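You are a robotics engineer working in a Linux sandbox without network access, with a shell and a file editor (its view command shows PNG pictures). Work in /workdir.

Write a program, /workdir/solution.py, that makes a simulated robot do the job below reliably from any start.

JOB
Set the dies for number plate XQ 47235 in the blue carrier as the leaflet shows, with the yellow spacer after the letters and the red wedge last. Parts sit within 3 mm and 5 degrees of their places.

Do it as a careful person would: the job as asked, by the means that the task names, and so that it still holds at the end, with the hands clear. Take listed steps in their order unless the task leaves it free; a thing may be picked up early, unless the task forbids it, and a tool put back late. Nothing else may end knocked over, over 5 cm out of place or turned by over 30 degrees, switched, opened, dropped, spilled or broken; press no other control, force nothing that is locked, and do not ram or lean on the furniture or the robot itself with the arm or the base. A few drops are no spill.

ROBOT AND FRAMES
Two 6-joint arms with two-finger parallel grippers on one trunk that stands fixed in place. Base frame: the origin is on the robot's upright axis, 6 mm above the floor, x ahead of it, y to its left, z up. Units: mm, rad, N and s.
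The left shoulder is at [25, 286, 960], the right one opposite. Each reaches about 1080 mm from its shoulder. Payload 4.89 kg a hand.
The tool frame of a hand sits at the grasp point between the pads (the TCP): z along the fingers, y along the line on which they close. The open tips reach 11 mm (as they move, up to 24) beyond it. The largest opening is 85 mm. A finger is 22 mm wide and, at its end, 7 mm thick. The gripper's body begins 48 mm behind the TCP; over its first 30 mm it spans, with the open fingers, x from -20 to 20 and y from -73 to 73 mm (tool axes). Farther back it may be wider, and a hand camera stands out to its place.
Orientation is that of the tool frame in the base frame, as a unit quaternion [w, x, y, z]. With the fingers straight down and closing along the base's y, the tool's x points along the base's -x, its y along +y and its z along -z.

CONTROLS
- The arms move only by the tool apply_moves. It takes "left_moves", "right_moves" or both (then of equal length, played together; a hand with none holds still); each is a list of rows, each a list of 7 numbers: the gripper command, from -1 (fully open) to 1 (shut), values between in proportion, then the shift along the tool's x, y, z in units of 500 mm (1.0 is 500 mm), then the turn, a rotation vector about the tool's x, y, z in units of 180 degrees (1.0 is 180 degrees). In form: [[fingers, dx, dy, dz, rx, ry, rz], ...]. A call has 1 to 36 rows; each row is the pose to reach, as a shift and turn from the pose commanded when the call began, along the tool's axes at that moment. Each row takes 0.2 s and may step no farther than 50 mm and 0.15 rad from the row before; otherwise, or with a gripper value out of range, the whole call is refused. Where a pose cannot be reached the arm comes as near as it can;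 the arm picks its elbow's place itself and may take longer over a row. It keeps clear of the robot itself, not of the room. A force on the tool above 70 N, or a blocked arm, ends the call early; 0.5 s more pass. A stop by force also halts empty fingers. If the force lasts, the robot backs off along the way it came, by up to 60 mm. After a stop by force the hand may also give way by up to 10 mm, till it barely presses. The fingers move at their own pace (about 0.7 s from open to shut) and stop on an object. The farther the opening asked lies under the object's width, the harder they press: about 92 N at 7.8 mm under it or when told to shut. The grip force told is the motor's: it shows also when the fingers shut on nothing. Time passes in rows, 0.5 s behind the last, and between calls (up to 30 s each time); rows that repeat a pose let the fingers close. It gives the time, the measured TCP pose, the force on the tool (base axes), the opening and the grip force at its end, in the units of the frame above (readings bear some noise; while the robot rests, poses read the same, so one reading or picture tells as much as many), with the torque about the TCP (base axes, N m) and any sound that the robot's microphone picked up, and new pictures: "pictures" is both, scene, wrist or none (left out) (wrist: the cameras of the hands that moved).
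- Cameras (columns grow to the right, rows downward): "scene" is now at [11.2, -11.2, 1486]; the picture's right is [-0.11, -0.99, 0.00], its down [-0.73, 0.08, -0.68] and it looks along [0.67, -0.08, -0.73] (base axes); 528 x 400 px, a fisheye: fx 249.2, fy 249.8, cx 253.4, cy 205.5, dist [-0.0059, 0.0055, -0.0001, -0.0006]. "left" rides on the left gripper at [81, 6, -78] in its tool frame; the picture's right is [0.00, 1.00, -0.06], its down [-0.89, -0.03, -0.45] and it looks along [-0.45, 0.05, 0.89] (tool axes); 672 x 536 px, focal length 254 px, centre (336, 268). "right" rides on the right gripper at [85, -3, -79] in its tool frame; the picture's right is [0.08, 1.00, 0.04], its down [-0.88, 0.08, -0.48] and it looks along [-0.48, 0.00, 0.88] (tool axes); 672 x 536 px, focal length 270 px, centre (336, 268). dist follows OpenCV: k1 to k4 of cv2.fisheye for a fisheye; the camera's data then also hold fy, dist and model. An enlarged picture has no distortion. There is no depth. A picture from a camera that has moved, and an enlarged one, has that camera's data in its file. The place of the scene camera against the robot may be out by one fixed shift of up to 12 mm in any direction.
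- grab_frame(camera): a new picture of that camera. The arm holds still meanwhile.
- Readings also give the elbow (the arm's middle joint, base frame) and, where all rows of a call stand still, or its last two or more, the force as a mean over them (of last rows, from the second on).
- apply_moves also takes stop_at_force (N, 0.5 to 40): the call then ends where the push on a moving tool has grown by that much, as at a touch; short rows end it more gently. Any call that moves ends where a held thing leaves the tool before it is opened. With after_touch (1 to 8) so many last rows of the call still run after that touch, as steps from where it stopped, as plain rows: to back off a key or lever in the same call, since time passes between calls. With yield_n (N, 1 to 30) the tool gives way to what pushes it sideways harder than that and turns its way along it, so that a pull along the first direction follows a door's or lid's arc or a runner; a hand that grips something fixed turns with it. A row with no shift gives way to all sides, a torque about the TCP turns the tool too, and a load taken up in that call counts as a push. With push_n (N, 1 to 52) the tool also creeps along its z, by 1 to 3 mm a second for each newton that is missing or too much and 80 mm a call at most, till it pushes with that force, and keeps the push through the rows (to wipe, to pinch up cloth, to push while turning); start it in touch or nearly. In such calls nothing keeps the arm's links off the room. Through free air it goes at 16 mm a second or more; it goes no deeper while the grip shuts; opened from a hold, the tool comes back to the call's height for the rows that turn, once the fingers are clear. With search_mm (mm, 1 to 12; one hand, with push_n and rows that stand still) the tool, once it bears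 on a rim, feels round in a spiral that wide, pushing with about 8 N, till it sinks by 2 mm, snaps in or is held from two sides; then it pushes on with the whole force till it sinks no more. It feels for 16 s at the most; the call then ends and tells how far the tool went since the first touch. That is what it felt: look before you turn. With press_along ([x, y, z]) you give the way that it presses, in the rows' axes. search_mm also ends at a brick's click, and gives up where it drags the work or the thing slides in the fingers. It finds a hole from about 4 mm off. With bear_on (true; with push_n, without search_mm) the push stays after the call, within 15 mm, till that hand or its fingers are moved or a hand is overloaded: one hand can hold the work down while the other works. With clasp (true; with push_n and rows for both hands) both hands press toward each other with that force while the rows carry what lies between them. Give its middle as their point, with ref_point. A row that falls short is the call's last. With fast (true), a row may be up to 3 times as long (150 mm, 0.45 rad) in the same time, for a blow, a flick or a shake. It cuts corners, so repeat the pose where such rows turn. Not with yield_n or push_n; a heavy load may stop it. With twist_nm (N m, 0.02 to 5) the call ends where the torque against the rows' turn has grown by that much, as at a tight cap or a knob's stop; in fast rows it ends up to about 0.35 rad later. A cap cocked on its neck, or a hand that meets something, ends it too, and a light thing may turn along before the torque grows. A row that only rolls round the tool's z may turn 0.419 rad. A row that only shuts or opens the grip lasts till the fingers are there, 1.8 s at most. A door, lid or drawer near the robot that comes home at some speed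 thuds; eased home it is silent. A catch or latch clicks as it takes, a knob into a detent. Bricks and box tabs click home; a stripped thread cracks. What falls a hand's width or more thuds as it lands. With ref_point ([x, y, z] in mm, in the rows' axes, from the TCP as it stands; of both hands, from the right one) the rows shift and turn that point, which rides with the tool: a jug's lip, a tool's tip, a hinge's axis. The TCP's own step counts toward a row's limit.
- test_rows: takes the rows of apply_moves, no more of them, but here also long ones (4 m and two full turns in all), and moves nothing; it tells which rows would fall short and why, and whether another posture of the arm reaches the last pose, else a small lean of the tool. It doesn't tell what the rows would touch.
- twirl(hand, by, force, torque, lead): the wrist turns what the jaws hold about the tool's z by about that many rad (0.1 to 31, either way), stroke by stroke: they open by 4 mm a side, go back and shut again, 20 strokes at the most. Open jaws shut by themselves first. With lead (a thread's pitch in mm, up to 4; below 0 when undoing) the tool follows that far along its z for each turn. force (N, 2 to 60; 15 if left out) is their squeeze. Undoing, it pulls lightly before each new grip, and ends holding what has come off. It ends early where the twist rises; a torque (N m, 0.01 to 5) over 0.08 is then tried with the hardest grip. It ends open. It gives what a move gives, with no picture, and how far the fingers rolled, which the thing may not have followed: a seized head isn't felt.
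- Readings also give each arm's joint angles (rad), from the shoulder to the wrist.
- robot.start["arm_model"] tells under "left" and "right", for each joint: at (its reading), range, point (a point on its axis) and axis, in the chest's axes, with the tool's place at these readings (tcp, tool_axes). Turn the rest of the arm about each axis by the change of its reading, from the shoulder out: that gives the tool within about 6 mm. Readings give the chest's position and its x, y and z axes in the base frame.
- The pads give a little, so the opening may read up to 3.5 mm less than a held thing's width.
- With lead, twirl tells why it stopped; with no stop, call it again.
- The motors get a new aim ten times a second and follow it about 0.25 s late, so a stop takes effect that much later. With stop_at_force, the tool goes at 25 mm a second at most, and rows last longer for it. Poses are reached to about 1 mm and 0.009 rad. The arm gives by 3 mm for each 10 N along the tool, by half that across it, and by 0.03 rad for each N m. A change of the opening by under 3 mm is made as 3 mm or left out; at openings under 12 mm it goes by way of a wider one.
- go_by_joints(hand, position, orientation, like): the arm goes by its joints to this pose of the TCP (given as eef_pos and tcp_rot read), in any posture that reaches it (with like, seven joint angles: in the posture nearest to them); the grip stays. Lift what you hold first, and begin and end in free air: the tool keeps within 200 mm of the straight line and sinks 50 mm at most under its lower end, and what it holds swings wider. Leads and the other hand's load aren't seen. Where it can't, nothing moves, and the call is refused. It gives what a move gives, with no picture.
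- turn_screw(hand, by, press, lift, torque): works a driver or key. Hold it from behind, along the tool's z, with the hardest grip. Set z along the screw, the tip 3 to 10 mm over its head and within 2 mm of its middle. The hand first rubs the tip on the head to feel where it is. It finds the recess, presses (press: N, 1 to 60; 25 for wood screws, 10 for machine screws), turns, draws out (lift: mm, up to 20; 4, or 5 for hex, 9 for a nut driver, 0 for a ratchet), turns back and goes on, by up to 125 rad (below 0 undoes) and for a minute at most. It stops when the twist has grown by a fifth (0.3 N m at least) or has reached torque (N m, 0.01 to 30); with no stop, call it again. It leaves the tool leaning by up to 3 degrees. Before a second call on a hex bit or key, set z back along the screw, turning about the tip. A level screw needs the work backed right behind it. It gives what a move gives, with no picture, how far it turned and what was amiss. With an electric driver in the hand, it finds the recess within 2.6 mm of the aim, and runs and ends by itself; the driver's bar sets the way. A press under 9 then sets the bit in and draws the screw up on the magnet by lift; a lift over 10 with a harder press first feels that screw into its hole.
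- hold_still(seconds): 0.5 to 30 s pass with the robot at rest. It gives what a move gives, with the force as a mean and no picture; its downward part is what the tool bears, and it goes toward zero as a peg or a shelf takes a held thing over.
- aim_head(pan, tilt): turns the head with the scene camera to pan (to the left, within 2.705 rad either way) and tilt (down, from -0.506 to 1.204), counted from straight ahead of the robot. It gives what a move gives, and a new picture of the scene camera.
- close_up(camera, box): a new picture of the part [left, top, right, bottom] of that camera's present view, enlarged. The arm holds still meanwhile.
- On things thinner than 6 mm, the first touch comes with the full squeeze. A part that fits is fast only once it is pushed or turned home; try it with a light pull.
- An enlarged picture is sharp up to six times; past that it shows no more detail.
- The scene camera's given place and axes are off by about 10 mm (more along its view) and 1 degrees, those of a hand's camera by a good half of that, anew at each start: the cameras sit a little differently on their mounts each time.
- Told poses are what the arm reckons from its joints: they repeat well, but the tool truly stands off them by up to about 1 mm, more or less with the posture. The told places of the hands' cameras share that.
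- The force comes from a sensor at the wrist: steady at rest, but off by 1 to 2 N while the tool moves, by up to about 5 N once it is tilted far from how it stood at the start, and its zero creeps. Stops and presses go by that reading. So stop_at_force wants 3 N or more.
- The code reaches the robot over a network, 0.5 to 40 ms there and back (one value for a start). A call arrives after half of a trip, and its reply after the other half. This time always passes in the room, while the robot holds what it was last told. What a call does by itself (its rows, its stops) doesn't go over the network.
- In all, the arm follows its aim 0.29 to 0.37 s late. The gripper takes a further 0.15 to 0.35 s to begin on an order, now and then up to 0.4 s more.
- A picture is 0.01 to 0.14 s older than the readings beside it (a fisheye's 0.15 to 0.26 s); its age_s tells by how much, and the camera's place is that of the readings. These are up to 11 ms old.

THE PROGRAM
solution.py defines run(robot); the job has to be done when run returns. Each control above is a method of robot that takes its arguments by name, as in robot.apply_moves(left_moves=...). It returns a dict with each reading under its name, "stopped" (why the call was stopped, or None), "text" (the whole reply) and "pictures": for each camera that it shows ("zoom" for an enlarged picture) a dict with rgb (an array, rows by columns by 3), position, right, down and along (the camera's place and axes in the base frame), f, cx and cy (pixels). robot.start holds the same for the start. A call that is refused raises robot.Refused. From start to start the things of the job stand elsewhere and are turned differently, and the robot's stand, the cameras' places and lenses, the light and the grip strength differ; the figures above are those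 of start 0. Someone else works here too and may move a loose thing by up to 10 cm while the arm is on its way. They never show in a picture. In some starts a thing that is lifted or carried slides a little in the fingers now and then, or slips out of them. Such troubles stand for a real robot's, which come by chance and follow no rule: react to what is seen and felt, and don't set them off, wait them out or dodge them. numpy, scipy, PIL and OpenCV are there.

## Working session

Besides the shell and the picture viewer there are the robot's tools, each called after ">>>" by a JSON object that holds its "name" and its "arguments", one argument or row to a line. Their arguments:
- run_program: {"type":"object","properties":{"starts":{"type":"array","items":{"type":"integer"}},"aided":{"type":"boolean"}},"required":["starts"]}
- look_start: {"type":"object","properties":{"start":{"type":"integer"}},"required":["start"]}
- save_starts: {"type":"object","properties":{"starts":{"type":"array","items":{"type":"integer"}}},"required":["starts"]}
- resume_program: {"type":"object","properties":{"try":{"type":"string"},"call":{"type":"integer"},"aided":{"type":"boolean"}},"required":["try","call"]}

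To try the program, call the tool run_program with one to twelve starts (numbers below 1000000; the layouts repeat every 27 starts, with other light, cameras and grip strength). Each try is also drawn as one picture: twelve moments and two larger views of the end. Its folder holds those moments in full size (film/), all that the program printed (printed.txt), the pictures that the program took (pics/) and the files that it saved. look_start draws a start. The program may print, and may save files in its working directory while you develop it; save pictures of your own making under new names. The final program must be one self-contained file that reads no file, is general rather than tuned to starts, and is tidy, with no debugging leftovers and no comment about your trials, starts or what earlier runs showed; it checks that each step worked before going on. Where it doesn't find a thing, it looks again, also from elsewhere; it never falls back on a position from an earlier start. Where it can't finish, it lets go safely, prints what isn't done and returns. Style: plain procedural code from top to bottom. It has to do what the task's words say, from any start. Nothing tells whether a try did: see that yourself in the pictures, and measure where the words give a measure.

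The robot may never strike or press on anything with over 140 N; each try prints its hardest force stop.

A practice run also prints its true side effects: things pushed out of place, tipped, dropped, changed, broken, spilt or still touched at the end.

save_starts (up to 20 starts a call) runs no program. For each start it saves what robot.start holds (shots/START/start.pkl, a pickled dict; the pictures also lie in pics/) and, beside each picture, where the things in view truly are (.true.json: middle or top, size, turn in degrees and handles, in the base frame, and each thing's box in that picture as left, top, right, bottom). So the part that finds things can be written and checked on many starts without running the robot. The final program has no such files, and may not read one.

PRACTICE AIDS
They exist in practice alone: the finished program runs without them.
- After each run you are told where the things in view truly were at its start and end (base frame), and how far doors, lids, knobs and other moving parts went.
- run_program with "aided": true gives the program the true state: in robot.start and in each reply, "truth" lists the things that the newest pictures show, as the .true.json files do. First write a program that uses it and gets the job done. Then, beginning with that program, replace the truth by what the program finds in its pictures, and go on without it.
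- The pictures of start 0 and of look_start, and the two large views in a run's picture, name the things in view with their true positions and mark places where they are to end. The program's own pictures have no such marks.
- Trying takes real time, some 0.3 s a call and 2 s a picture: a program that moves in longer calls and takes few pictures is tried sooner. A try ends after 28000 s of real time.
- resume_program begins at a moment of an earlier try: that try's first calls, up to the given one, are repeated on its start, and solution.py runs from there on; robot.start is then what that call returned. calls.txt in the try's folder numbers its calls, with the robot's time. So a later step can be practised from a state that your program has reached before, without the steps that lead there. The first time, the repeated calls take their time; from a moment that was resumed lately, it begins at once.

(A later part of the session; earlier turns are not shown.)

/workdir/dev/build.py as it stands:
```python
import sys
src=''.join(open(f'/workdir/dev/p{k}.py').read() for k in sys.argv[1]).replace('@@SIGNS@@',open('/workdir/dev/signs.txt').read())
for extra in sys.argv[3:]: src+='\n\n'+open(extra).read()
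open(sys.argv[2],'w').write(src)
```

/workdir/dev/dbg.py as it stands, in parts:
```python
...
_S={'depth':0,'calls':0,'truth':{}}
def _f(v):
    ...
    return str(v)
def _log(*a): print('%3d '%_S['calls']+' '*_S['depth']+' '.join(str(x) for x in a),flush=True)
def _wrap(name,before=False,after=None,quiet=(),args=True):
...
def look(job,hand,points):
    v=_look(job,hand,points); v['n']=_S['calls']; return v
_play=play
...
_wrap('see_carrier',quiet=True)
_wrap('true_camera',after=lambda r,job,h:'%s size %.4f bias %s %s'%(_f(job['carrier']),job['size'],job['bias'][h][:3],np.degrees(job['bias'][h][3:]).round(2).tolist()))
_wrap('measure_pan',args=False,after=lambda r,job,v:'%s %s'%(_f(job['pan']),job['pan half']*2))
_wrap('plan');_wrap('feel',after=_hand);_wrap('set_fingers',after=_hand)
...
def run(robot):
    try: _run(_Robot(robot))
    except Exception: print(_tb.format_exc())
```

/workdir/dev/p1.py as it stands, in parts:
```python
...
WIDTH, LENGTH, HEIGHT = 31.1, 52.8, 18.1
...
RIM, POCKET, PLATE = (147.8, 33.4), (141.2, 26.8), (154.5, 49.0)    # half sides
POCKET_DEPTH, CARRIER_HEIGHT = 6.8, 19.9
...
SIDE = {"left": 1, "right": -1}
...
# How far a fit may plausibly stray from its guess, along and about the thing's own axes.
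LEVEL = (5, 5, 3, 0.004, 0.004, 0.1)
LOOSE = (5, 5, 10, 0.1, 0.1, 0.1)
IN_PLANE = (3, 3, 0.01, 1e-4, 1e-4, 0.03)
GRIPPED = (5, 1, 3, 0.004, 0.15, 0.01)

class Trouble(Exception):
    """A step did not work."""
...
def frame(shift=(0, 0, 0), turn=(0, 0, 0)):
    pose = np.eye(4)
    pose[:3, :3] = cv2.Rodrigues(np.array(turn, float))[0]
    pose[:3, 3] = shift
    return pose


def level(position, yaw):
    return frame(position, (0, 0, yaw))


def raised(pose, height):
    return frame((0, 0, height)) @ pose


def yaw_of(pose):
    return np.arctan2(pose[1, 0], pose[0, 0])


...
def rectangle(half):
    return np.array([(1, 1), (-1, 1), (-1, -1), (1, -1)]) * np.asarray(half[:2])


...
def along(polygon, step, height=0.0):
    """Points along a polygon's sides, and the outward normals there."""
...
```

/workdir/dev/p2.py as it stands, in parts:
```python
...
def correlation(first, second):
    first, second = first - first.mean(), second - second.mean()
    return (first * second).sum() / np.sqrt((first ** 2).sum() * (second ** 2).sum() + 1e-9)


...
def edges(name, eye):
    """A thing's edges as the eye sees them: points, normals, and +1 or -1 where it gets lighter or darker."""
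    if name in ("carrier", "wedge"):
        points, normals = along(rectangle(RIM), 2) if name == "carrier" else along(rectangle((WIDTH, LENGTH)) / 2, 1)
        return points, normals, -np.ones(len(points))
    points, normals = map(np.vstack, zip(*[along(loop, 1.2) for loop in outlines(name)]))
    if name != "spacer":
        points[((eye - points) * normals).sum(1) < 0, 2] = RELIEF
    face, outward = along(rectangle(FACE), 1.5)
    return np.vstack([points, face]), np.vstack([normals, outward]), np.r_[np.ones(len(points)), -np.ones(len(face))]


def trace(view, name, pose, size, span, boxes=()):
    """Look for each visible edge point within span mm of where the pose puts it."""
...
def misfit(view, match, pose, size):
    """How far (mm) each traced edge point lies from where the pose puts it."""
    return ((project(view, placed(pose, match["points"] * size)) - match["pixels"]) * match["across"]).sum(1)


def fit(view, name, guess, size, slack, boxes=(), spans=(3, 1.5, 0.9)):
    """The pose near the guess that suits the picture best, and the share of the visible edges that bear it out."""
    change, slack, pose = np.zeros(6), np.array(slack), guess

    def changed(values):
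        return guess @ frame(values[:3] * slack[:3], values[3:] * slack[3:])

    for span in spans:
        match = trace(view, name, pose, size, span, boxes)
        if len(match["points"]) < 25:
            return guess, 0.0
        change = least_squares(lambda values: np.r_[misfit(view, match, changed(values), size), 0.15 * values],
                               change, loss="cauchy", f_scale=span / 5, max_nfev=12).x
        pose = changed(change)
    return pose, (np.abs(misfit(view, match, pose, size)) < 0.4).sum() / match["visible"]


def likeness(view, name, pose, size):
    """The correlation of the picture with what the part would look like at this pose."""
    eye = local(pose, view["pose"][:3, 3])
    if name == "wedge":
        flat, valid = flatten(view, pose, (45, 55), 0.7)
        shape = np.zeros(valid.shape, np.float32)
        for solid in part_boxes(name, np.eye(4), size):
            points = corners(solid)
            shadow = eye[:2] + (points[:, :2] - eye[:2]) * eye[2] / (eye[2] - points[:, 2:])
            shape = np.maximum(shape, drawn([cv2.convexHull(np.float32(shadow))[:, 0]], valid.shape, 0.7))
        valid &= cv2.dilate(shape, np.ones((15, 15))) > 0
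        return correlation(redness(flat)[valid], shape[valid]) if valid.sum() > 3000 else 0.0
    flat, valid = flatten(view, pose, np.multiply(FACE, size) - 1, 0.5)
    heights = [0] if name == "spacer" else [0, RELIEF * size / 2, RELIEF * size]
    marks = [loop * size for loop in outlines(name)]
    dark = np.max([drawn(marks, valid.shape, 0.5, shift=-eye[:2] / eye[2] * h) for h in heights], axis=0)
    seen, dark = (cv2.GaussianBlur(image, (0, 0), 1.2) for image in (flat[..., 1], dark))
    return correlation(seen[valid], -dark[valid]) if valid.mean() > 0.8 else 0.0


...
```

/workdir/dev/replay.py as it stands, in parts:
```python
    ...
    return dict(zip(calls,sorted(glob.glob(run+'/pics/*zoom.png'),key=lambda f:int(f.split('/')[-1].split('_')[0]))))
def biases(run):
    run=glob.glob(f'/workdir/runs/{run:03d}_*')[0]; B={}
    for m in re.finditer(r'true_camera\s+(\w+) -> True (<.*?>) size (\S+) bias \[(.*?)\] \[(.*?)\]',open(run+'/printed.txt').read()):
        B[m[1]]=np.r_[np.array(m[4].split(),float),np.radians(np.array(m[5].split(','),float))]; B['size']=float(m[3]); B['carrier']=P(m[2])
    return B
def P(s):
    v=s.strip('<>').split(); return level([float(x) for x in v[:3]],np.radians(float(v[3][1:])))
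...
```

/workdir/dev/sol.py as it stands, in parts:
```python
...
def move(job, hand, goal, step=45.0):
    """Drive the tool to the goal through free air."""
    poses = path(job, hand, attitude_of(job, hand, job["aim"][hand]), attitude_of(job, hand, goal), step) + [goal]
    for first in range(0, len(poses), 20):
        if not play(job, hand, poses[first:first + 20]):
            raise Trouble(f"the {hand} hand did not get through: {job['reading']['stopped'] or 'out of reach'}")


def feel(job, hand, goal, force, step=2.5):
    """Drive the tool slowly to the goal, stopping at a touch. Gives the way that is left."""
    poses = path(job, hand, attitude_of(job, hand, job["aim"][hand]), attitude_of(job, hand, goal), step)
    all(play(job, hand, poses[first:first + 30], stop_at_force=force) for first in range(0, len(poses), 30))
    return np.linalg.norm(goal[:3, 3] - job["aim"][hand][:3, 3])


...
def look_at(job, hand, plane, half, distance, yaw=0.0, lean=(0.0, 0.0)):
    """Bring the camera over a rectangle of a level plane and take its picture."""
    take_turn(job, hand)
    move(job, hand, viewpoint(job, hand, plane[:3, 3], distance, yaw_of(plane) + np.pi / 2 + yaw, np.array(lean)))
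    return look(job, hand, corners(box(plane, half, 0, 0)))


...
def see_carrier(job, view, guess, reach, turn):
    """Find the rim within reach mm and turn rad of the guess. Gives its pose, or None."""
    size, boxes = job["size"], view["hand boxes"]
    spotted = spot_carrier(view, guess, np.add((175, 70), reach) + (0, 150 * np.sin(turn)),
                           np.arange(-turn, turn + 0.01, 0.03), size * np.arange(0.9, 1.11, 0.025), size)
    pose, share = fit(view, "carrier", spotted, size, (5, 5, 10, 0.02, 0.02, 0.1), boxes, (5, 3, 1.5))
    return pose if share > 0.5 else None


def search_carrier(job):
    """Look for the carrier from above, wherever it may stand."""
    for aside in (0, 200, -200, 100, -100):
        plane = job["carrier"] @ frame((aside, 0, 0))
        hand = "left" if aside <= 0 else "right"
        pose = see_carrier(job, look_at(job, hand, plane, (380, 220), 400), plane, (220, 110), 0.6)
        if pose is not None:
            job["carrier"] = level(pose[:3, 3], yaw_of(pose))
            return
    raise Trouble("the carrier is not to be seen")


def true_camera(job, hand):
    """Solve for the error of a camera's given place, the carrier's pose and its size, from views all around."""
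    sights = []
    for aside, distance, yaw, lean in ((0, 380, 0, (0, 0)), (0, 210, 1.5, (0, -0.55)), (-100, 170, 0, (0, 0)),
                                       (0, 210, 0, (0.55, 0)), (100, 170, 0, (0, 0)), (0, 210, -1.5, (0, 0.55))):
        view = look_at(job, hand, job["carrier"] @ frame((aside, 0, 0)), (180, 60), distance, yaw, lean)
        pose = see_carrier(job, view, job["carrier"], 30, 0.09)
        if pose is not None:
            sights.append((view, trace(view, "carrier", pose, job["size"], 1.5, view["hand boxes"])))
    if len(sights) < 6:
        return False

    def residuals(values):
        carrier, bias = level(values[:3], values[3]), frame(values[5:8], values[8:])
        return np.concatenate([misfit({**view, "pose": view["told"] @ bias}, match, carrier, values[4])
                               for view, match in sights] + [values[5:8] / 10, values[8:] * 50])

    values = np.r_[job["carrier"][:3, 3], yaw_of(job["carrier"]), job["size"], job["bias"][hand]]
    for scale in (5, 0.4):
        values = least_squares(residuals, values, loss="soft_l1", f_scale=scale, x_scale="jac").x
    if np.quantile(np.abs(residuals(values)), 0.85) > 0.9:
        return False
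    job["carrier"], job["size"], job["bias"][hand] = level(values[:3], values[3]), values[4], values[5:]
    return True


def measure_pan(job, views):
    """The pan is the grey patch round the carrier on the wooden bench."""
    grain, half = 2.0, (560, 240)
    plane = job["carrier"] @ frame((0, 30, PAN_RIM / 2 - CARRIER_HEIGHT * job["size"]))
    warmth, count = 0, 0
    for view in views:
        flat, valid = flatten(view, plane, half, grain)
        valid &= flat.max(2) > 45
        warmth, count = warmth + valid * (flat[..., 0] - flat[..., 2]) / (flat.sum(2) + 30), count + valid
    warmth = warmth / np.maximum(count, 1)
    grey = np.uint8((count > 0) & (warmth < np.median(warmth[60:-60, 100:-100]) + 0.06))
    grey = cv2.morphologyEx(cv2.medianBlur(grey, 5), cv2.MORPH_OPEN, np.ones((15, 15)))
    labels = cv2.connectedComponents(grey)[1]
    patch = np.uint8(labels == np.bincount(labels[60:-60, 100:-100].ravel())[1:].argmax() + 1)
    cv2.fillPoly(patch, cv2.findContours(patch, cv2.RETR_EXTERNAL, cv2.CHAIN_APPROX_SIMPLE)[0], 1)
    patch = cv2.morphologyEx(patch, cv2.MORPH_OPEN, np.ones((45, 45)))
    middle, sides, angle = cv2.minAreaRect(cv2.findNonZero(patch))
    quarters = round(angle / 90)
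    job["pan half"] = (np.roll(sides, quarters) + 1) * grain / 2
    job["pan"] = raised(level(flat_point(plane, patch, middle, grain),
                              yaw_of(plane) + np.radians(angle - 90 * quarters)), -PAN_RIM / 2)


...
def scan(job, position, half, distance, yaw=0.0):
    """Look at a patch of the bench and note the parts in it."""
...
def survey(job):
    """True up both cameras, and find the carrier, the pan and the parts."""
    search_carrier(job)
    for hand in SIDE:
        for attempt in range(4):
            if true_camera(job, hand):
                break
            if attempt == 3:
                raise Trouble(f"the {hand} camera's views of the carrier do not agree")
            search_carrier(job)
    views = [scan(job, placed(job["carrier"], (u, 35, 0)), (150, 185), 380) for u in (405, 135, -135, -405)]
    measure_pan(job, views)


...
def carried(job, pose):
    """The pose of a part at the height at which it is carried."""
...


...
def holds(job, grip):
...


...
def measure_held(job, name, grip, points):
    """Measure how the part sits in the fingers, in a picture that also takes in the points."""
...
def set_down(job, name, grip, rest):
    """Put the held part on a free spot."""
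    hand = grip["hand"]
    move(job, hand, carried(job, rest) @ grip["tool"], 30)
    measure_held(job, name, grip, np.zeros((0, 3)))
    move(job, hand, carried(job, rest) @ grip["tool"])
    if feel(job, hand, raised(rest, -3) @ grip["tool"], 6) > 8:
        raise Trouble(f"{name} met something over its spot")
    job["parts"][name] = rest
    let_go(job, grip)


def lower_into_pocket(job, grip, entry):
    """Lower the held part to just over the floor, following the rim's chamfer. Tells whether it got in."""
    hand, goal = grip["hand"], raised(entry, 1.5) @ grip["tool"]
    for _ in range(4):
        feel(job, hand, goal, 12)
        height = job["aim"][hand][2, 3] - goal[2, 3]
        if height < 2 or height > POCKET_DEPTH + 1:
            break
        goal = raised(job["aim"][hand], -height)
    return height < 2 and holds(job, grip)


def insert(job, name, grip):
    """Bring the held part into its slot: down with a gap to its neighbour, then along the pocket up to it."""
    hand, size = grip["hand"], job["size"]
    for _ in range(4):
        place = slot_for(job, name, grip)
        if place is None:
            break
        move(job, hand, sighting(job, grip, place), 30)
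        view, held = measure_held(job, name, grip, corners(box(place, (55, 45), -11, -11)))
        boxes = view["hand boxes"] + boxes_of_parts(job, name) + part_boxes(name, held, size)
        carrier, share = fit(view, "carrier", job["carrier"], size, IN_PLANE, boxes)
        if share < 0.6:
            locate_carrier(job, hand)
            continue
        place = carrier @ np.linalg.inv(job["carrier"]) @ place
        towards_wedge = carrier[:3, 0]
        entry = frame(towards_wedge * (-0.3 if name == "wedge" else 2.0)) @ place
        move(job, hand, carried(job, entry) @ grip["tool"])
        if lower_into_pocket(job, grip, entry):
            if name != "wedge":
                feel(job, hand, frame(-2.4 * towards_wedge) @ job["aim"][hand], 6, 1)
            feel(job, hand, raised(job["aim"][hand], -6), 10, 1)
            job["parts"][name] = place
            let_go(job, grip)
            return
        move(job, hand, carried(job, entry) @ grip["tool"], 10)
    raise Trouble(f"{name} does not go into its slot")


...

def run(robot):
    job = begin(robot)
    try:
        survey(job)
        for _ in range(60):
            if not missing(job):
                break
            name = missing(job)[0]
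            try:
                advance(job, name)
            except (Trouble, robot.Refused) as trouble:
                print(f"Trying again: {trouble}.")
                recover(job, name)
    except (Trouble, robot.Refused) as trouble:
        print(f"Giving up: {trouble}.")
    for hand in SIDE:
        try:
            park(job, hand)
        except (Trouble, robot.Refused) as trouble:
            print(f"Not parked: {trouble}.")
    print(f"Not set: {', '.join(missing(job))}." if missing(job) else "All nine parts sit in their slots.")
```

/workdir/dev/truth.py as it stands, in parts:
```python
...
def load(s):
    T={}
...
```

```bash
cd /workdir; ls -la runs/005_start0 runs/006_start0 runs/008_start0 shots/3/pics| head -40; python3 - <<'E'
p=open('dev/p1.py').read()
p=p.replace("LEVEL = (5, 5, 3, 0.004, 0.004, 0.1)","LEVEL = (5, 5, 5, 0, 0, 0.1)").replace("IN_PLANE = (3, 3, 0.01, 1e-4, 1e-4, 0.03)","IN_PLANE = (3, 3, 0, 0, 0, 0.03)").replace("GRIPPED = (5, 1, 3, 0.004, 0.15, 0.01)","GRIPPED = (5, 1, 3, 0, 0.1, 0.01)")
open('dev/p1.py','w').write(p)
p=open('dev/p2.py').read()
a=p.index('    if name in ("carrier", "wedge"):');b=p.index('    points, normals = map(np.vstack, zip(*[along(loop, 1.2)')
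p=p[:a]+'''    if name == "carrier":
        points, normals = along(rectangle(RIM), 2)
        wall = ((eye - points) * normals).sum(1) / eye[2] * POCKET_DEPTH
        distinct = (wall < 0.3) | (wall > 2.5)      # a wall that shows narrowly blurs with its top edge
        return points[distinct], normals[distinct], -np.ones(distinct.sum())
    if name == "wedge":
        points, normals = along(rectangle((WIDTH / 2, LENGTH / 2)), 1)
        return points, normals, -np.ones(len(points))
'''+p[b:]
a=p.index('def fit(');b=p.index('def likeness(')
p=p[:a]+'''def softened(misfits, scale):
    """Residuals whose squares grow only slowly beyond the scale, so that stray edges count for little."""
    return np.sign(misfits) * scale * np.sqrt(np.log1p((misfits / scale) ** 2))


def support(view, match, pose, size):
    """The share of the visible edge points that were found where the pose puts them."""
    tolerance = np.maximum(0.6 * np.linalg.norm(match["across"], axis=1), 0.45)
    return (np.abs(misfit(view, match, pose, size)) < tolerance).sum() / max(match["visible"], 1)


def fit(view, name, guess, size, slack, boxes=(), spans=(3, 1.5, 0.9)):
    """The pose near the guess that suits the picture best, and its support."""
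    def changed(values):
        return guess @ frame(*np.split(values * slack, 2))

    def residuals(values, match, span):
        return np.r_[softened(misfit(view, match, changed(values), size), span / 5), 0.3 * values]

    change = np.zeros(6)
    for span in spans:
        match = trace(view, name, changed(change), size, span, boxes)
        if len(match["points"]) < 25:
            return guess, 0.0
        change = least_squares(residuals, change, max_nfev=12, args=(match, span)).x
    return changed(change), support(view, match, changed(change), size)


def unshaded(image, valid):
    """The valid pixels, less the smooth fall of light across them."""
    y, x = np.array(np.nonzero(valid)) / len(valid)
    shading = np.column_stack([x ** 0, x, y, x * x, x * y, y * y])
    return image[valid] - shading @ np.linalg.lstsq(shading, image[valid], rcond=None)[0]


'''+p[b:]
p=p.replace("return correlation(seen[valid], -dark[valid]) if","return correlation(unshaded(seen, valid), -unshaded(dark, valid)) if")
open('dev/p2.py','w').write(p)

p=open('dev/p3.py').read()
a=p.index('def true_camera(');b=p.index('def measure_pan(')
p=p[:a]+'''def true_cameras(job):
    """Solve for the carrier's pose, its size and the errors of the cameras' given places, from views all round.

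    Tells whether the views agree.
    """
    views, matches = [], []
    for hand, (aside, distance, yaw, lean) in product(SIDE, (
            (0, 380, 0, (0, 0)), (0, 210, 1.5, (0, -0.55)), (-100, 170, 0, (0, 0)),
            (0, 210, 0, (0.55, 0)), (100, 170, 0, (0, 0)), (0, 210, -1.5, (0, 0.55)))):
        views.append(look_at(job, hand, job["carrier"] @ frame((aside, 0, 0)), (180, 60), distance, yaw, lean))
        pose = see_carrier(job, views[-1], job["carrier"], 30, 0.09)
        if pose is None:
            return False
        matches.append(trace(views[-1], "carrier", pose, job["size"], 1.5, views[-1]["hand boxes"]))

    def adopt(values):
        job["carrier"], job["size"] = level(values[:3], values[3]), values[4]
        job["bias"] = dict(zip(SIDE, np.split(values[5:], 2)))
        for view in views:
            view["pose"] = view["told"] @ frame(*np.split(job["bias"][view["hand"]], 2))

    def residuals(values, scale):
        adopt(values)
        misfits = [misfit(view, match, job["carrier"], job["size"]) for view, match in zip(views, matches)]
        return np.r_[softened(np.concatenate(misfits), scale), values[5:] * np.repeat((0.1, 50, 0.1, 50), 3)]

    before = np.r_[job["carrier"][:3, 3], yaw_of(job["carrier"]), job["size"], job["bias"]["left"], job["bias"]["right"]]
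    values = before
    for scale, span in ((5, None), (0.7, 2), (0.4, 1.2), (0.4, 1.2)):
        values = least_squares(residuals, values, x_scale="jac", max_nfev=25, args=(scale,)).x
        adopt(values)
        if span:
            matches = [trace(view, "carrier", job["carrier"], job["size"], span, view["hand boxes"]) for view in views]
    shares = [len(match["points"]) / max(match["visible"], 1) for match in matches]
    if min(shares) < 0.4 or np.mean(shares) < 0.75:
        adopt(before)
        return False
    return True


'''+p[b:]
a=p.index('    search_carrier(job)\n    for hand in SIDE:');b=p.index('    views = [scan(job')
p=p[:a]+'''    for _ in range(4):
        search_carrier(job)
        if true_cameras(job):
            break
    else:
        raise Trouble("the views of the carrier do not agree")
'''+p[b:]
p=p.replace("(5, 5, 10, 0.02, 0.02, 0.1)","(5, 5, 10, 0.005, 0.005, 0.1)").replace("share > 0.5 else None","share > 0.4 else None")
open('dev/p3.py','w').write(p)

p=open('dev/p5.py').read()
p=p.replace('''    measure_held(job, name, grip, np.zeros((0, 3)))
    move(job, hand, carried(job, rest) @ grip["tool"])
    if feel(job, hand, raised(rest, -3) @ grip["tool"], 6) > 8:
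        raise Trouble(f"{name} met something over its spot")''','''    if feel(job, hand, raised(rest, -4) @ grip["tool"], 6) > 15 or not holds(job, grip):
        raise Trouble(f"{name} did not get down to its spot")''')
p=p.replace('''@ job["aim"][hand], 6, 1)''','''@ job["aim"][hand], 12, 1)''')
open('dev/p5.py','w').write(p)
p=open('dev/dbg.py').read()
a=p.index("_wrap('true_camera'");b=p.index("_wrap('measure_pan'")
p=p[:a]+'''def _cal(r,job):
    _pickle.dump({'size':job['size'],'carrier':job['carrier'],'mount':job['mount'],**job['bias']},open('cal.pkl','wb'))
    return '%s size %.4f '%(_f(job['carrier']),job['size'])+' '.join('%s %s'%(b[:3],np.degrees(b[3:]).round(2).tolist()) for b in job['bias'].values())+' found/support '+' '.join('%.2f/%.2f'%(len(m['points'])/max(m['visible'],1),support(v,m,job['carrier'],job['size'])) for v in _S['views'][-12:] for m in [trace(v,'carrier',job['carrier'],job['size'],1.2,v['hand boxes'])])
_wrap('true_cameras',after=_cal)
'''+p[b:]
p=p.replace("v['n']=_S['calls']; return v","v['n']=_S['calls']; _S['views']=_S.get('views',[])[-12:]+[v]; return v")
p=p.replace("    except Exception: print(_tb.format_exc())","    except Exception: print(_tb.format_exc()[-600:])\n    print('real %.0f s'%(_time.time()-t0))").replace("def run(robot):\n","def run(robot):\n    t0=_time.time()\n")
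# keep the log out of the reply: write it to a file
p=p.replace("def _log(*a): print('%3d '%_S['calls']+' '*_S['depth']+' '.join(str(x) for x in a),flush=True)","""_print=print
def _log(*a):
    with open('log.txt','a') as f: _print('%3d '%_S['calls']+' '*_S['depth']+' '.join(str(x) for x in a),file=f)
def print(*a): _log('PRINT',*a); _print(_S['calls'],*a)""")
open('dev/dbg.py','w').write(p)
p=open('dev/replay.py').read()
a=p.index('def biases(');b=p.index('def P(')
p=p[:a]+'''def biases(run):
    import pickle
    return pickle.load(open(glob.glob(f'/workdir/runs/{run:03d}_*')[0]+'/cal.pkl','rb'))
'''+p[b:]
open('dev/replay.py','w').write(p)
E
cat > dev/mk.sh <<'E'
cd /workdir; python3 dev/build.py 12345 dev/sol.py; python3 dev/build.py 12345 solution.py dev/dbg.py; sed -i "s/_LIMIT=330/_LIMIT=${1:-330}/" solution.py; python3 -c "import solution"
E
bash dev/mk.sh 260
```

```text
runs/005_start0:
total 1644
drwxr-xr-x  2 agent agent    4096 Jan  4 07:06 .
drwxr-xr-x 10 agent agent    4096 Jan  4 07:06 ..
-rw-r--r--  1 agent agent    3648 Jan  1  1970 calls.txt
-rw-r--r--  1 agent agent 1649082 Jan  1  1970 film.png
-rw-r--r--  1 agent agent   11677 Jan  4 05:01 printed.txt
-rw-r--r--  1 agent agent    4210 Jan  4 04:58 solution.py

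runs/006_start0:
total 3684
drwxr-xr-x  3 agent agent    4096 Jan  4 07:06 .
drwxr-xr-x 10 agent agent    4096 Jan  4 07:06 ..
-rw-r--r--  1 agent agent 2162082 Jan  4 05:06 D.pkl
-rw-r--r--  1 agent agent     973 Jan  1  1970 calls.txt
-rw-r--r--  1 agent agent 1579610 Jan  1  1970 film.png
drwxr-xr-x  2 agent agent    4096 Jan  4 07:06 pics
-rw-r--r--  1 agent agent    5305 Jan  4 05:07 printed.txt
-rw-r--r--  1 agent agent    3807 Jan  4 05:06 solution.py

runs/008_start0:
total 1900
drwxr-xr-x  2 agent agent    4096 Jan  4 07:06 .
drwxr-xr-x 10 agent agent    4096 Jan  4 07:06 ..
-rw-r--r--  1 agent agent   34261 Jan  1  1970 calls.txt
-rw-r--r--  1 agent agent 1611625 Jan  1  1970 film.png
-rw-r--r--  1 agent agent  225441 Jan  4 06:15 printed.txt
-rw-r--r--  1 agent agent   55015 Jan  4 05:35 solution.py

shots/3/pics:
total 1240
drwxr-xr-x 2 agent agent   4096 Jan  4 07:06 .
drwxr-xr-x 3 agent agent   4096 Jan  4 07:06 ..
-rw-r--r-- 1 agent agent    198 Jan  1  1970 000_left.json
-rw-r--r-- 1 agent agent 499774 Jan  1  1970 000_left.png
-rw-r--r-- 1 agent agent   2256 Jan  1  1970 000_left.true.json
-rw-r--r-- 1 agent agent    194 Jan  1  1970 000_right.json
-rw-r--r-- 1 agent agent 410295 Jan  1  1970 000_right.png
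-rw-r--r-- 1 agent agent   2237 Jan  1  1970 000_right.true.json
-rw-r--r-- 1 agent agent    267 Jan  1  1970 000_scene.json
```

>>> {"name": "run_program", "arguments": {
  "starts": [0],
  "aided": true
}}

```text
start 0: the program ran to its end; ended at 504 s after 260 calls; force stops 0; side effects: die key is still touched; picture: runs/010_start0/film.png
truly, at the start (base frame, mm): letter x die middle [713.0, -174.0, 750.0], turned -95.0 degrees; letter q die middle [864.0, 136.0, 750.0], turned 142.0 degrees; seal spacer middle [916.0, -150.0, 748.0], turned 158.0 degrees; figure four die middle [846.0, 378.0, 750.0], turned -141.0 degrees; figure seven die middle [743.0, 382.0, 750.0], turned 44.0 degrees; figure two die middle [722.0, -382.0, 745.0], turned -68.0 degrees; figure three die middle [900.0, -250.0, 750.0], turned 111.0 degrees; figure five die middle [881.0, 33.0, 750.0], turned -114.0 degrees; locking wedge middle [871.0, -371.0, 751.0], turned -131.0 degrees; letter k die middle [695.0, 283.0, 750.0], turned -83.0 degrees; die carrier middle [764.0, 70.0, 749.0], turned -83.0 degrees; figure one die middle [777.0, 293.0, 750.0], turned -83.0 degrees; die pan middle [793.0, 73.0, 741.0], turned -83.0 degrees
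truly, at the end (base frame, mm): letter x die middle [750.0, 195.0, 763.0], turned -83.0 degrees; letter q die middle [753.0, 164.0, 763.0], turned -83.0 degrees; seal spacer middle [757.0, 133.0, 761.0], turned -83.0 degrees; figure four die middle [760.0, 102.0, 763.0], turned -83.0 degrees; figure seven die middle [764.0, 71.0, 763.0], turned -83.0 degrees; figure two die middle [767.0, 40.0, 763.0], turned -83.0 degrees; figure three die middle [771.0, 10.0, 763.0], turned -83.0 degrees; figure five die middle [775.0, -22.0, 763.0], turned -83.0 degrees; locking wedge middle [774.0, -24.0, 802.0], turned -84.0 degrees; die carrier middle [764.0, 70.0, 749.0], turned -83.0 degrees; die pan middle [793.0, 73.0, 741.0], turned -83.0 degrees; figure eight die middle [827.0, -144.0, 750.0], turned -83.0 degrees; die leaflet middle [1097.0, -3.0, 867.0], turned -87.0 degrees; figure one die middle [777.0, 293.0, 750.0], turned -83.0 degrees; letter k die middle [695.0, 283.0, 750.0], turned -83.0 degrees
109 Trying again: the left hand did not get through: out of reach.
143 Trying again: the left hand did not get through: out of reach.
243 Trying again: wedge is not to be seen between the fingers.
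260 Trying again: wedge is not to be seen between the fingers.
261 tion.py", line 522, in move
    if not play(job, hand, poses[first:first + 20]):
           ~~~~^^^^^^^^^^^^^^^^^^^^^^^^^^^^^^^^^^^^
  File "solution.py", line 1126, in play
    r=_play(job,hand,poses,**o)
  File "solution.py", line 509, in play
    job["reading"] = job["robot"].apply_moves(**{hand + "_moves": rows}, **options)
                     ~~~~~~~~~~~~~~~~~~~~~~~~^^^^^^^^^^^^^^^^^^^^^^^^^^^^^^^^^^^^^^
  File "solution.py", line 1147, in call
    if _S['calls']>_LIMIT: raise RuntimeError('call limit')
                           ^^^^^^^^^^^^^^^^^^^^^^^^^^^^^^^^
RuntimeError: call limit

261 real 445 s
```

```bash
cd /workdir; ls runs/010_start0; grep -v TRUTH runs/010_start0/log.txt | grep -E "see_carrier|true_cam|find_parts|short|PRINT|carrier view|measure_held|measure_pan" | cut -c1-330; grep -E "wedge" runs/010_start0/log.txt | cut -c1-200; grep seated runs/010_start0/log.txt | tail -8
```

```text
cal.pkl
calls.txt
film
film.png
log.txt
pics
printed.txt
solution.py
  3 see_carrier  view#3 <800.0 0.0 760.0 y-90.0 s0.0> -> <754.0 65.0 763.2 y-83.3 s0.1> 
  5  see_carrier  view#5 <754.0 65.0 763.2 y-83.3 s0.0> -> <754.3 65.1 765.4 y-83.2 s0.3> 
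  7  see_carrier  view#7 <754.0 65.0 763.2 y-83.3 s0.0> -> <766.4 65.4 766.3 y-83.0 s0.6> 
  9  see_carrier  view#9 <754.0 65.0 763.2 y-83.3 s0.0> -> <757.6 66.8 763.4 y-83.3 s0.5> 
 11  see_carrier  view#11 <754.0 65.0 763.2 y-83.3 s0.0> -> <755.9 65.8 758.7 y-83.5 s0.5> 
 13  see_carrier  view#13 <754.0 65.0 763.2 y-83.3 s0.0> -> <756.8 66.7 761.7 y-83.2 s0.3> 
 15  see_carrier  view#15 <754.0 65.0 763.2 y-83.3 s0.0> -> <759.3 73.7 765.7 y-82.9 s0.7> 
 18  see_carrier  view#18 <754.0 65.0 763.2 y-83.3 s0.0> -> <756.0 71.3 760.3 y-83.9 s0.2> 
 20  see_carrier  view#20 <754.0 65.0 763.2 y-83.3 s0.0> -> <762.8 66.0 759.3 y-83.8 s0.0> 
 22  see_carrier  view#22 <754.0 65.0 763.2 y-83.3 s0.0> -> <756.0 72.2 759.6 y-83.9 s0.1> 
 24  see_carrier  view#24 <754.0 65.0 763.2 y-83.3 s0.0> -> <758.9 70.2 755.6 y-83.7 s0.4> 
 26  see_carrier  view#26 <754.0 65.0 763.2 y-83.3 s0.0> -> <758.5 70.5 758.7 y-83.8 s0.2> 
 28  see_carrier  view#28 <754.0 65.0 763.2 y-83.3 s0.0> -> <763.2 75.8 762.1 y-83.8 s0.4> 
 28 true_cameras  -> True <763.4 71.1 758.9 y-83.5 s0.0> size 1.0124 [0.1 2.4 4.4] [-0.72, 0.51, 0.42] [-1.4  4.5 -0.1] [-0.37, 0.07, -0.32] found/support 1.00/1.00 0.99/0.99 0.99/0.98 0.90/0.90 1.00/1.00 1.00/0.94 1.00/1.00 0.99/0.99 0.99/0.99 1.00/0.87 1.00/1.00 1.00/1.00
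 30 find_parts view#30 <844.0 -327.3 757.1 y-83.5 s0.0> (150 185) -> 2<720.7 -382.4 749.0 y-67.9 s0.0> 3<900.6 -248.9 755.8 y111.4 s0.0> wedge<871.0 -370.4 753.0 y48.9 s0.0> 
 32 find_parts view#32 <813.4 -59.1 757.1 y-83.5 s0.0> (150 185) -> 8<827.6 -144.4 755.4 y-83.6 s0.0> spacer<916.2 -149.6 756.2 y157.5 s0.0> 5<881.5 34.1 755.9 y-114.5 s0.0> X<712.6 -174.3 755.5 y85.0 s0.0> 
 35 find_parts view#35 <782.9 209.2 757.1 y-83.5 s0.0> (150 185) -> Q<865.1 135.1 755.7 y141.9 s0.0> K<694.9 284.0 754.3 y-83.5 s0.0> 1<778.3 293.9 752.6 y-83.6 s4.4> 
 37 find_parts view#37 <752.4 477.5 757.1 y-83.5 s0.0> (150 185) -> 7<743.3 380.8 755.0 y44.0 s0.0> 4<847.2 376.9 755.9 y-140.9 s0.0> 
 37 measure_pan -> None <793.2 74.5 738.8 y-83.5 s0.0> [822. 334.]
 49  measure_held  X {left w53 m6.5 tilt-0.5 tcp[ 0.1  0.5 11.2]} -> (view#49 <752.2 165.6 801.7 y-83.4 s0.6>) {left w53 m6.5 tilt-0.5 tcp[ 0.1  0.5 11.2]}
 49  fit -> (<763.3 71.1 758.9 y-83.5 s0.0> 0.93) carrier view#49 moved [ 0.  -0.2  0. ]
 57  fit -> (<763.5 70.9 758.9 y-83.6 s0.0> 0.91) carrier view#57 moved [0.2 0.  0. ]
 67  measure_held  Q {left w53 m6.5 tilt-0.6 tcp[-0.   0.3 10.5]} -> (view#67 <756.0 133.0 802.3 y-83.2 s0.7>) {left w53 m6.5 tilt-0.6 tcp[-0.   0.3 10.5]}
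 67  fit -> (<763.4 70.9 758.9 y-83.5 s0.0> 0.80) carrier view#67 moved [-0.  -0.1  0. ]
 75  fit -> (<763.5 70.5 758.9 y-83.6 s0.0> 0.95) carrier view#75 moved [ 0.3 -0.   0. ]
 85  measure_held  spacer {right w53 m6.5 tilt-0.7 tcp[-0.2  0.3 11.2]} -> (view#85 <751.0 164.5 801.0 y-83.5 s0.4>) {right w53 m6.5 tilt-0.7 tcp[-0.2  0.3 11.2]}
 85  fit -> (<763.0 70.5 758.9 y-83.5 s0.0> 1.00) carrier view#85 moved [ 0.  -0.5  0. ]
 93  fit -> (<763.2 70.9 758.9 y-83.5 s0.0> 1.00) carrier view#93 moved [-0.4 -0.2  0. ]
103  measure_held  4 {left w53 m6.5 tilt-0.8 tcp[-0.2  0.2 11.8]} -> (view#103 <762.0 70.3 801.1 y-83.6 s0.7>) {left w53 m6.5 tilt-0.8 tcp[-0.2  0.2 11.8]}
103  fit -> (<763.6 70.9 758.9 y-83.5 s0.0> 0.98) carrier view#103 moved [-0.   0.4  0. ]
109    play short <760.5 101.6 827.1 y96.4 s0.4> at <760.1 103.4 822.1 y96.5 s0.8> F[0.7, -0.8, 0.4] w61.6/0  None
109 PRINT Trying again: the left hand did not get through: out of reach.
111   find_parts view#111 <760.0 102.5 757.1 y-83.5 s0.0> (130 130) -> 4<761.0 102.0 767.2 y-83.5 s0.0> X<750.2 196.8 765.7 y-83.5 s0.0> spacer<757.0 133.4 767.4 y-83.5 s0.0> Q<753.6 165.0 766.5 y-83.4 s0.0> 5<882.1 32.3 756.5 y-114.6 s0.0> 
120  measure_held  4 {left w53 m6.5 tilt-0.8 tcp[-0.1  0.7 10.2]} -> (view#120 <762.8 70.7 802.9 y-83.5 s1.0>) {left w53 m6.5 tilt-0.8 tcp[-0.1  0.7 10.2]}
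120  fit -> (<763.3 70.9 758.9 y-83.6 s0.0> 0.99) carrier view#120 moved [-0.   0.1  0. ]
128  fit -> (<763.3 71.5 758.9 y-83.6 s0.0> 0.84) carrier view#128 moved [-0.6  0.2  0. ]
137  measure_held  7 {left w53 m6.5 tilt-0.5 tcp[ 0.4  0.5 11.2]} -> (view#137 <766.1 39.7 802.0 y-83.4 s0.6>) {left w53 m6.5 tilt-0.5 tcp[ 0.4  0.5 11.2]}
137  fit -> (<763.3 71.5 758.9 y-83.5 s0.0> 1.00) carrier view#137 moved [0. 0. 0.]
143    play short <764.2 69.8 826.3 y96.2 s0.2> at <764.4 71.5 822.0 y96.2 s0.5> F[1.0, 0.1, 1.1] w61.6/0  None
143 PRINT Trying again: the left hand did not get through: out of reach.
145   find_parts view#145 <763.3 71.5 757.1 y-83.6 s0.0> (130 130) -> 7<764.5 71.3 766.4 y-83.8 s0.0> spacer<757.0 134.0 767.6 y-83.6 s0.0> 5<882.1 32.6 756.4 y-114.6 s0.0> 4<760.9 102.9 766.5 y-83.6 s0.0> Q<753.6 165.8 766.8 y-83.5 s0.0> X<750.3 199.5 762.6 y-83.8 s8.2> 
165  measure_held  7 {left w53 m6.5 tilt-0.7 tcp[-0.6  0.5 10.8]} -> (view#165 <766.4 38.9 802.5 y-83.7 s0.5>) {left w53 m6.5 tilt-0.7 tcp[-0.6  0.5 10.8]}
165  fit -> (<763.4 71.5 758.9 y-83.5 s0.0> 1.00) carrier view#165 moved [-0.   0.1  0. ]
173  fit -> (<763.6 71.0 758.9 y-83.6 s0.0> 0.88) carrier view#173 moved [0.5 0.3 0. ]
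179   find_parts view#179 <720.7 -382.4 757.1 y-83.6 s0.0> (130 130) -> 2<685.8 -420.1 750.1 y-66.3 s0.0> wedge<871.2 -370.7 752.2 y48.7 s0.0> 
188  measure_held  2 {right w53 m6.5 tilt-0.4 tcp[-0.3 -0.4 10.5]} -> (view#188 <768.8 7.4 802.0 y-83.1 s0.7>) {right w53 m6.5 tilt-0.4 tcp[-0.3 -0.4 10.5]}
188  fit -> (<763.8 70.4 758.9 y-83.5 s0.0> 0.98) carrier view#188 moved [0.6 0.1 0. ]
196  fit -> (<763.5 71.2 758.9 y-83.5 s0.0> 1.00) carrier view#196 moved [-0.2 -0.1  0. ]
206  measure_held  3 {right w53 m6.5 tilt-0.9 tcp[-0.3 -0.1 11.4]} -> (view#206 <774.8 -24.3 801.6 y-83.2 s1.0>) {right w53 m6.5 tilt-0.9 tcp[-0.3 -0.1 11.4]}
206  fit -> (<763.5 71.2 758.9 y-83.5 s0.0> 1.00) carrier view#206 moved [-0.  0.  0.]
214  fit -> (<763.4 71.0 758.9 y-83.5 s0.0> 1.00) carrier view#214 moved [ 0.2 -0.1  0. ]
224  measure_held  5 {left w53 m6.5 tilt-0.7 tcp[-0.2  0.2 12. ]} -> (view#224 <778.0 -56.3 802.0 y-83.8 s0.8>) {left w53 m6.5 tilt-0.7 tcp[-0.2  0.2 12. ]}
224  fit -> (<763.9 71.1 758.9 y-83.6 s0.0> 0.99) carrier view#224 moved [-0.   0.4  0. ]
232  fit -> (<763.4 71.2 758.9 y-83.6 s0.0> 0.85) carrier view#232 moved [-0.2  0.   0. ]
243 PRINT Trying again: wedge is not to be seen between the fingers.
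251   find_parts view#251 <851.5 -4.4 757.1 y-83.6 s0.0> (130 130) -> 5<773.9 -21.4 767.8 y-83.6 s0.0> 3<770.3 10.5 768.0 y-83.6 s0.0> 2<765.9 41.9 767.6 y-83.5 s0.0> 7<762.9 74.0 766.1 y-83.5 s0.0> 4<759.2 106.2 764.8 y-83.5 s0.0> wedge<851.5 -4.3 756.5 y6.4 s0.0> 
260 PRINT Trying again: wedge is not to be seen between the fingers.
261 PRINT tion.py", line 522, in move
261 PRINT real 445 s
  1    TRUTH locking wedge [871.0, -371.0, 751.0] -131.0 0 [734.0, 768.0]
 30 find_parts view#30 <844.0 -327.3 757.1 y-83.5 s0.0> (150 185) -> 2<720.7 -382.4 749.0 y-67.9 s0.0> 3<900.6 -248.9 755.8 y111.4 s0.0> wedge<871.0 -370.4 753.0 y48.9 s0.0> 
179   find_parts view#179 <720.7 -382.4 757.1 y-83.6 s0.0> (130 130) -> 2<685.8 -420.1 750.1 y-66.3 s0.0> wedge<871.2 -370.7 752.2 y48.7 s0.0> 
232 plan  wedge -> ({right w53 m6.5 tilt-0.0 tcp[ 0.  0. 11.]} None) 
232 examine  wedge {right w53 m6.5 tilt-0.0 tcp[ 0.  0. 11.]}
235  best_fit -> (<871.4 -371.1 751.5 y48.7 s0.4> 0.92) wedge view#235 moved [-0.2 -0.4 -0.7]
235  best_fit -> (<871.4 -371.0 751.5 y48.7 s0.0> 0.93) wedge view#235 moved [0.1 0.  0. ]
235 pick  wedge {right w53 m6.5 tilt-0.0 tcp[ 0.  0. 11.]}
239     TRUTH locking wedge [871.0, -371.0, 763.0] -131.0 0 [746.0, 780.0]
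240     TRUTH locking wedge [871.0, -371.0, 802.0] -131.0 0 [785.0, 819.0]
240 insert  wedge {right w53 m6.5 tilt-0.0 tcp[ 0.  0. 11.]}
241     TRUTH locking wedge [804.0, -132.0, 802.0] 26.0 0 [785.0, 819.0]
242     TRUTH locking wedge [774.0, -24.0, 802.0] 96.0 0 [785.0, 819.0]
243   best_fit -> (<772.9 -20.2 799.9 y-83.9 s0.5> 0.76) wedge view#243 moved [-3.  -0.4 -2.4]
243 PRINT Trying again: wedge is not to be seen between the fingers.
243 recover  wedge
245     TRUTH locking wedge [852.0, -5.0, 803.0] -174.0 0 [786.0, 820.0]
246      TRUTH locking wedge [852.0, -5.0, 756.0] -174.0 0 [739.0, 773.0]
248  search_part  wedge [851.5  -4.4 757.1]
251   find_parts view#251 <851.5 -4.4 757.1 y-83.6 s0.0> (130 130) -> 5<773.9 -21.4 767.8 y-83.6 s0.0> 3<770.3 10.5 768.0 y-83.6 s0.0> 2<765.9 41.9 767.6 y-83.5 s0.0> 7<762.9 74.0 766.1 y-83.5 s0.0> 4
251 plan  wedge -> ({right w53 m6.5 tilt-0.0 tcp[ 0.  0. 11.]} None) 
251 examine  wedge {right w53 m6.5 tilt-0.0 tcp[ 0.  0. 11.]}
253  best_fit -> (<852.5 -3.8 756.2 y6.3 s0.3> 0.94) wedge view#253 moved [ 1.   0.4 -0.3]
253  best_fit -> (<852.4 -3.8 756.2 y6.4 s0.0> 0.94) wedge view#253 moved [-0. -0.  0.]
253 pick  wedge {right w53 m6.5 tilt-0.0 tcp[ 0.  0. 11.]}
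257     TRUTH locking wedge [851.0, -4.0, 768.0] -174.0 0 [751.0, 785.0]
258     TRUTH locking wedge [851.0, -4.0, 803.0] -174.0 0 [786.0, 820.0]
258 insert  wedge {right w53 m6.5 tilt-0.0 tcp[ 0.  0. 11.]}
259     TRUTH locking wedge [774.0, -24.0, 802.0] -84.0 0 [785.0, 819.0]
260   best_fit -> (<773.0 -21.3 800.2 y96.4 s0.7> 0.77) wedge view#260 moved [ 2.   0.5 -2. ]
260 PRINT Trying again: wedge is not to be seen between the fingers.
260 recover  wedge
232  seated  view#232 X -> True [1.8 0.6 0. ]
232  seated  view#232 Q -> True [1.4 0.4 0. ]
232  seated  view#232 spacer -> True [1.  0.2 0. ]
232  seated  view#232 4 -> True [0.4 0.7 0. ]
232  seated  view#232 7 -> True [-0.1  0.8  0. ]
232  seated  view#232 2 -> True [-0.6 -0.1  0. ]
232  seated  view#232 3 -> True [-1.   0.8  0. ]
232  seated  view#232 5 -> True [-0.9  0.9  0. ]
```

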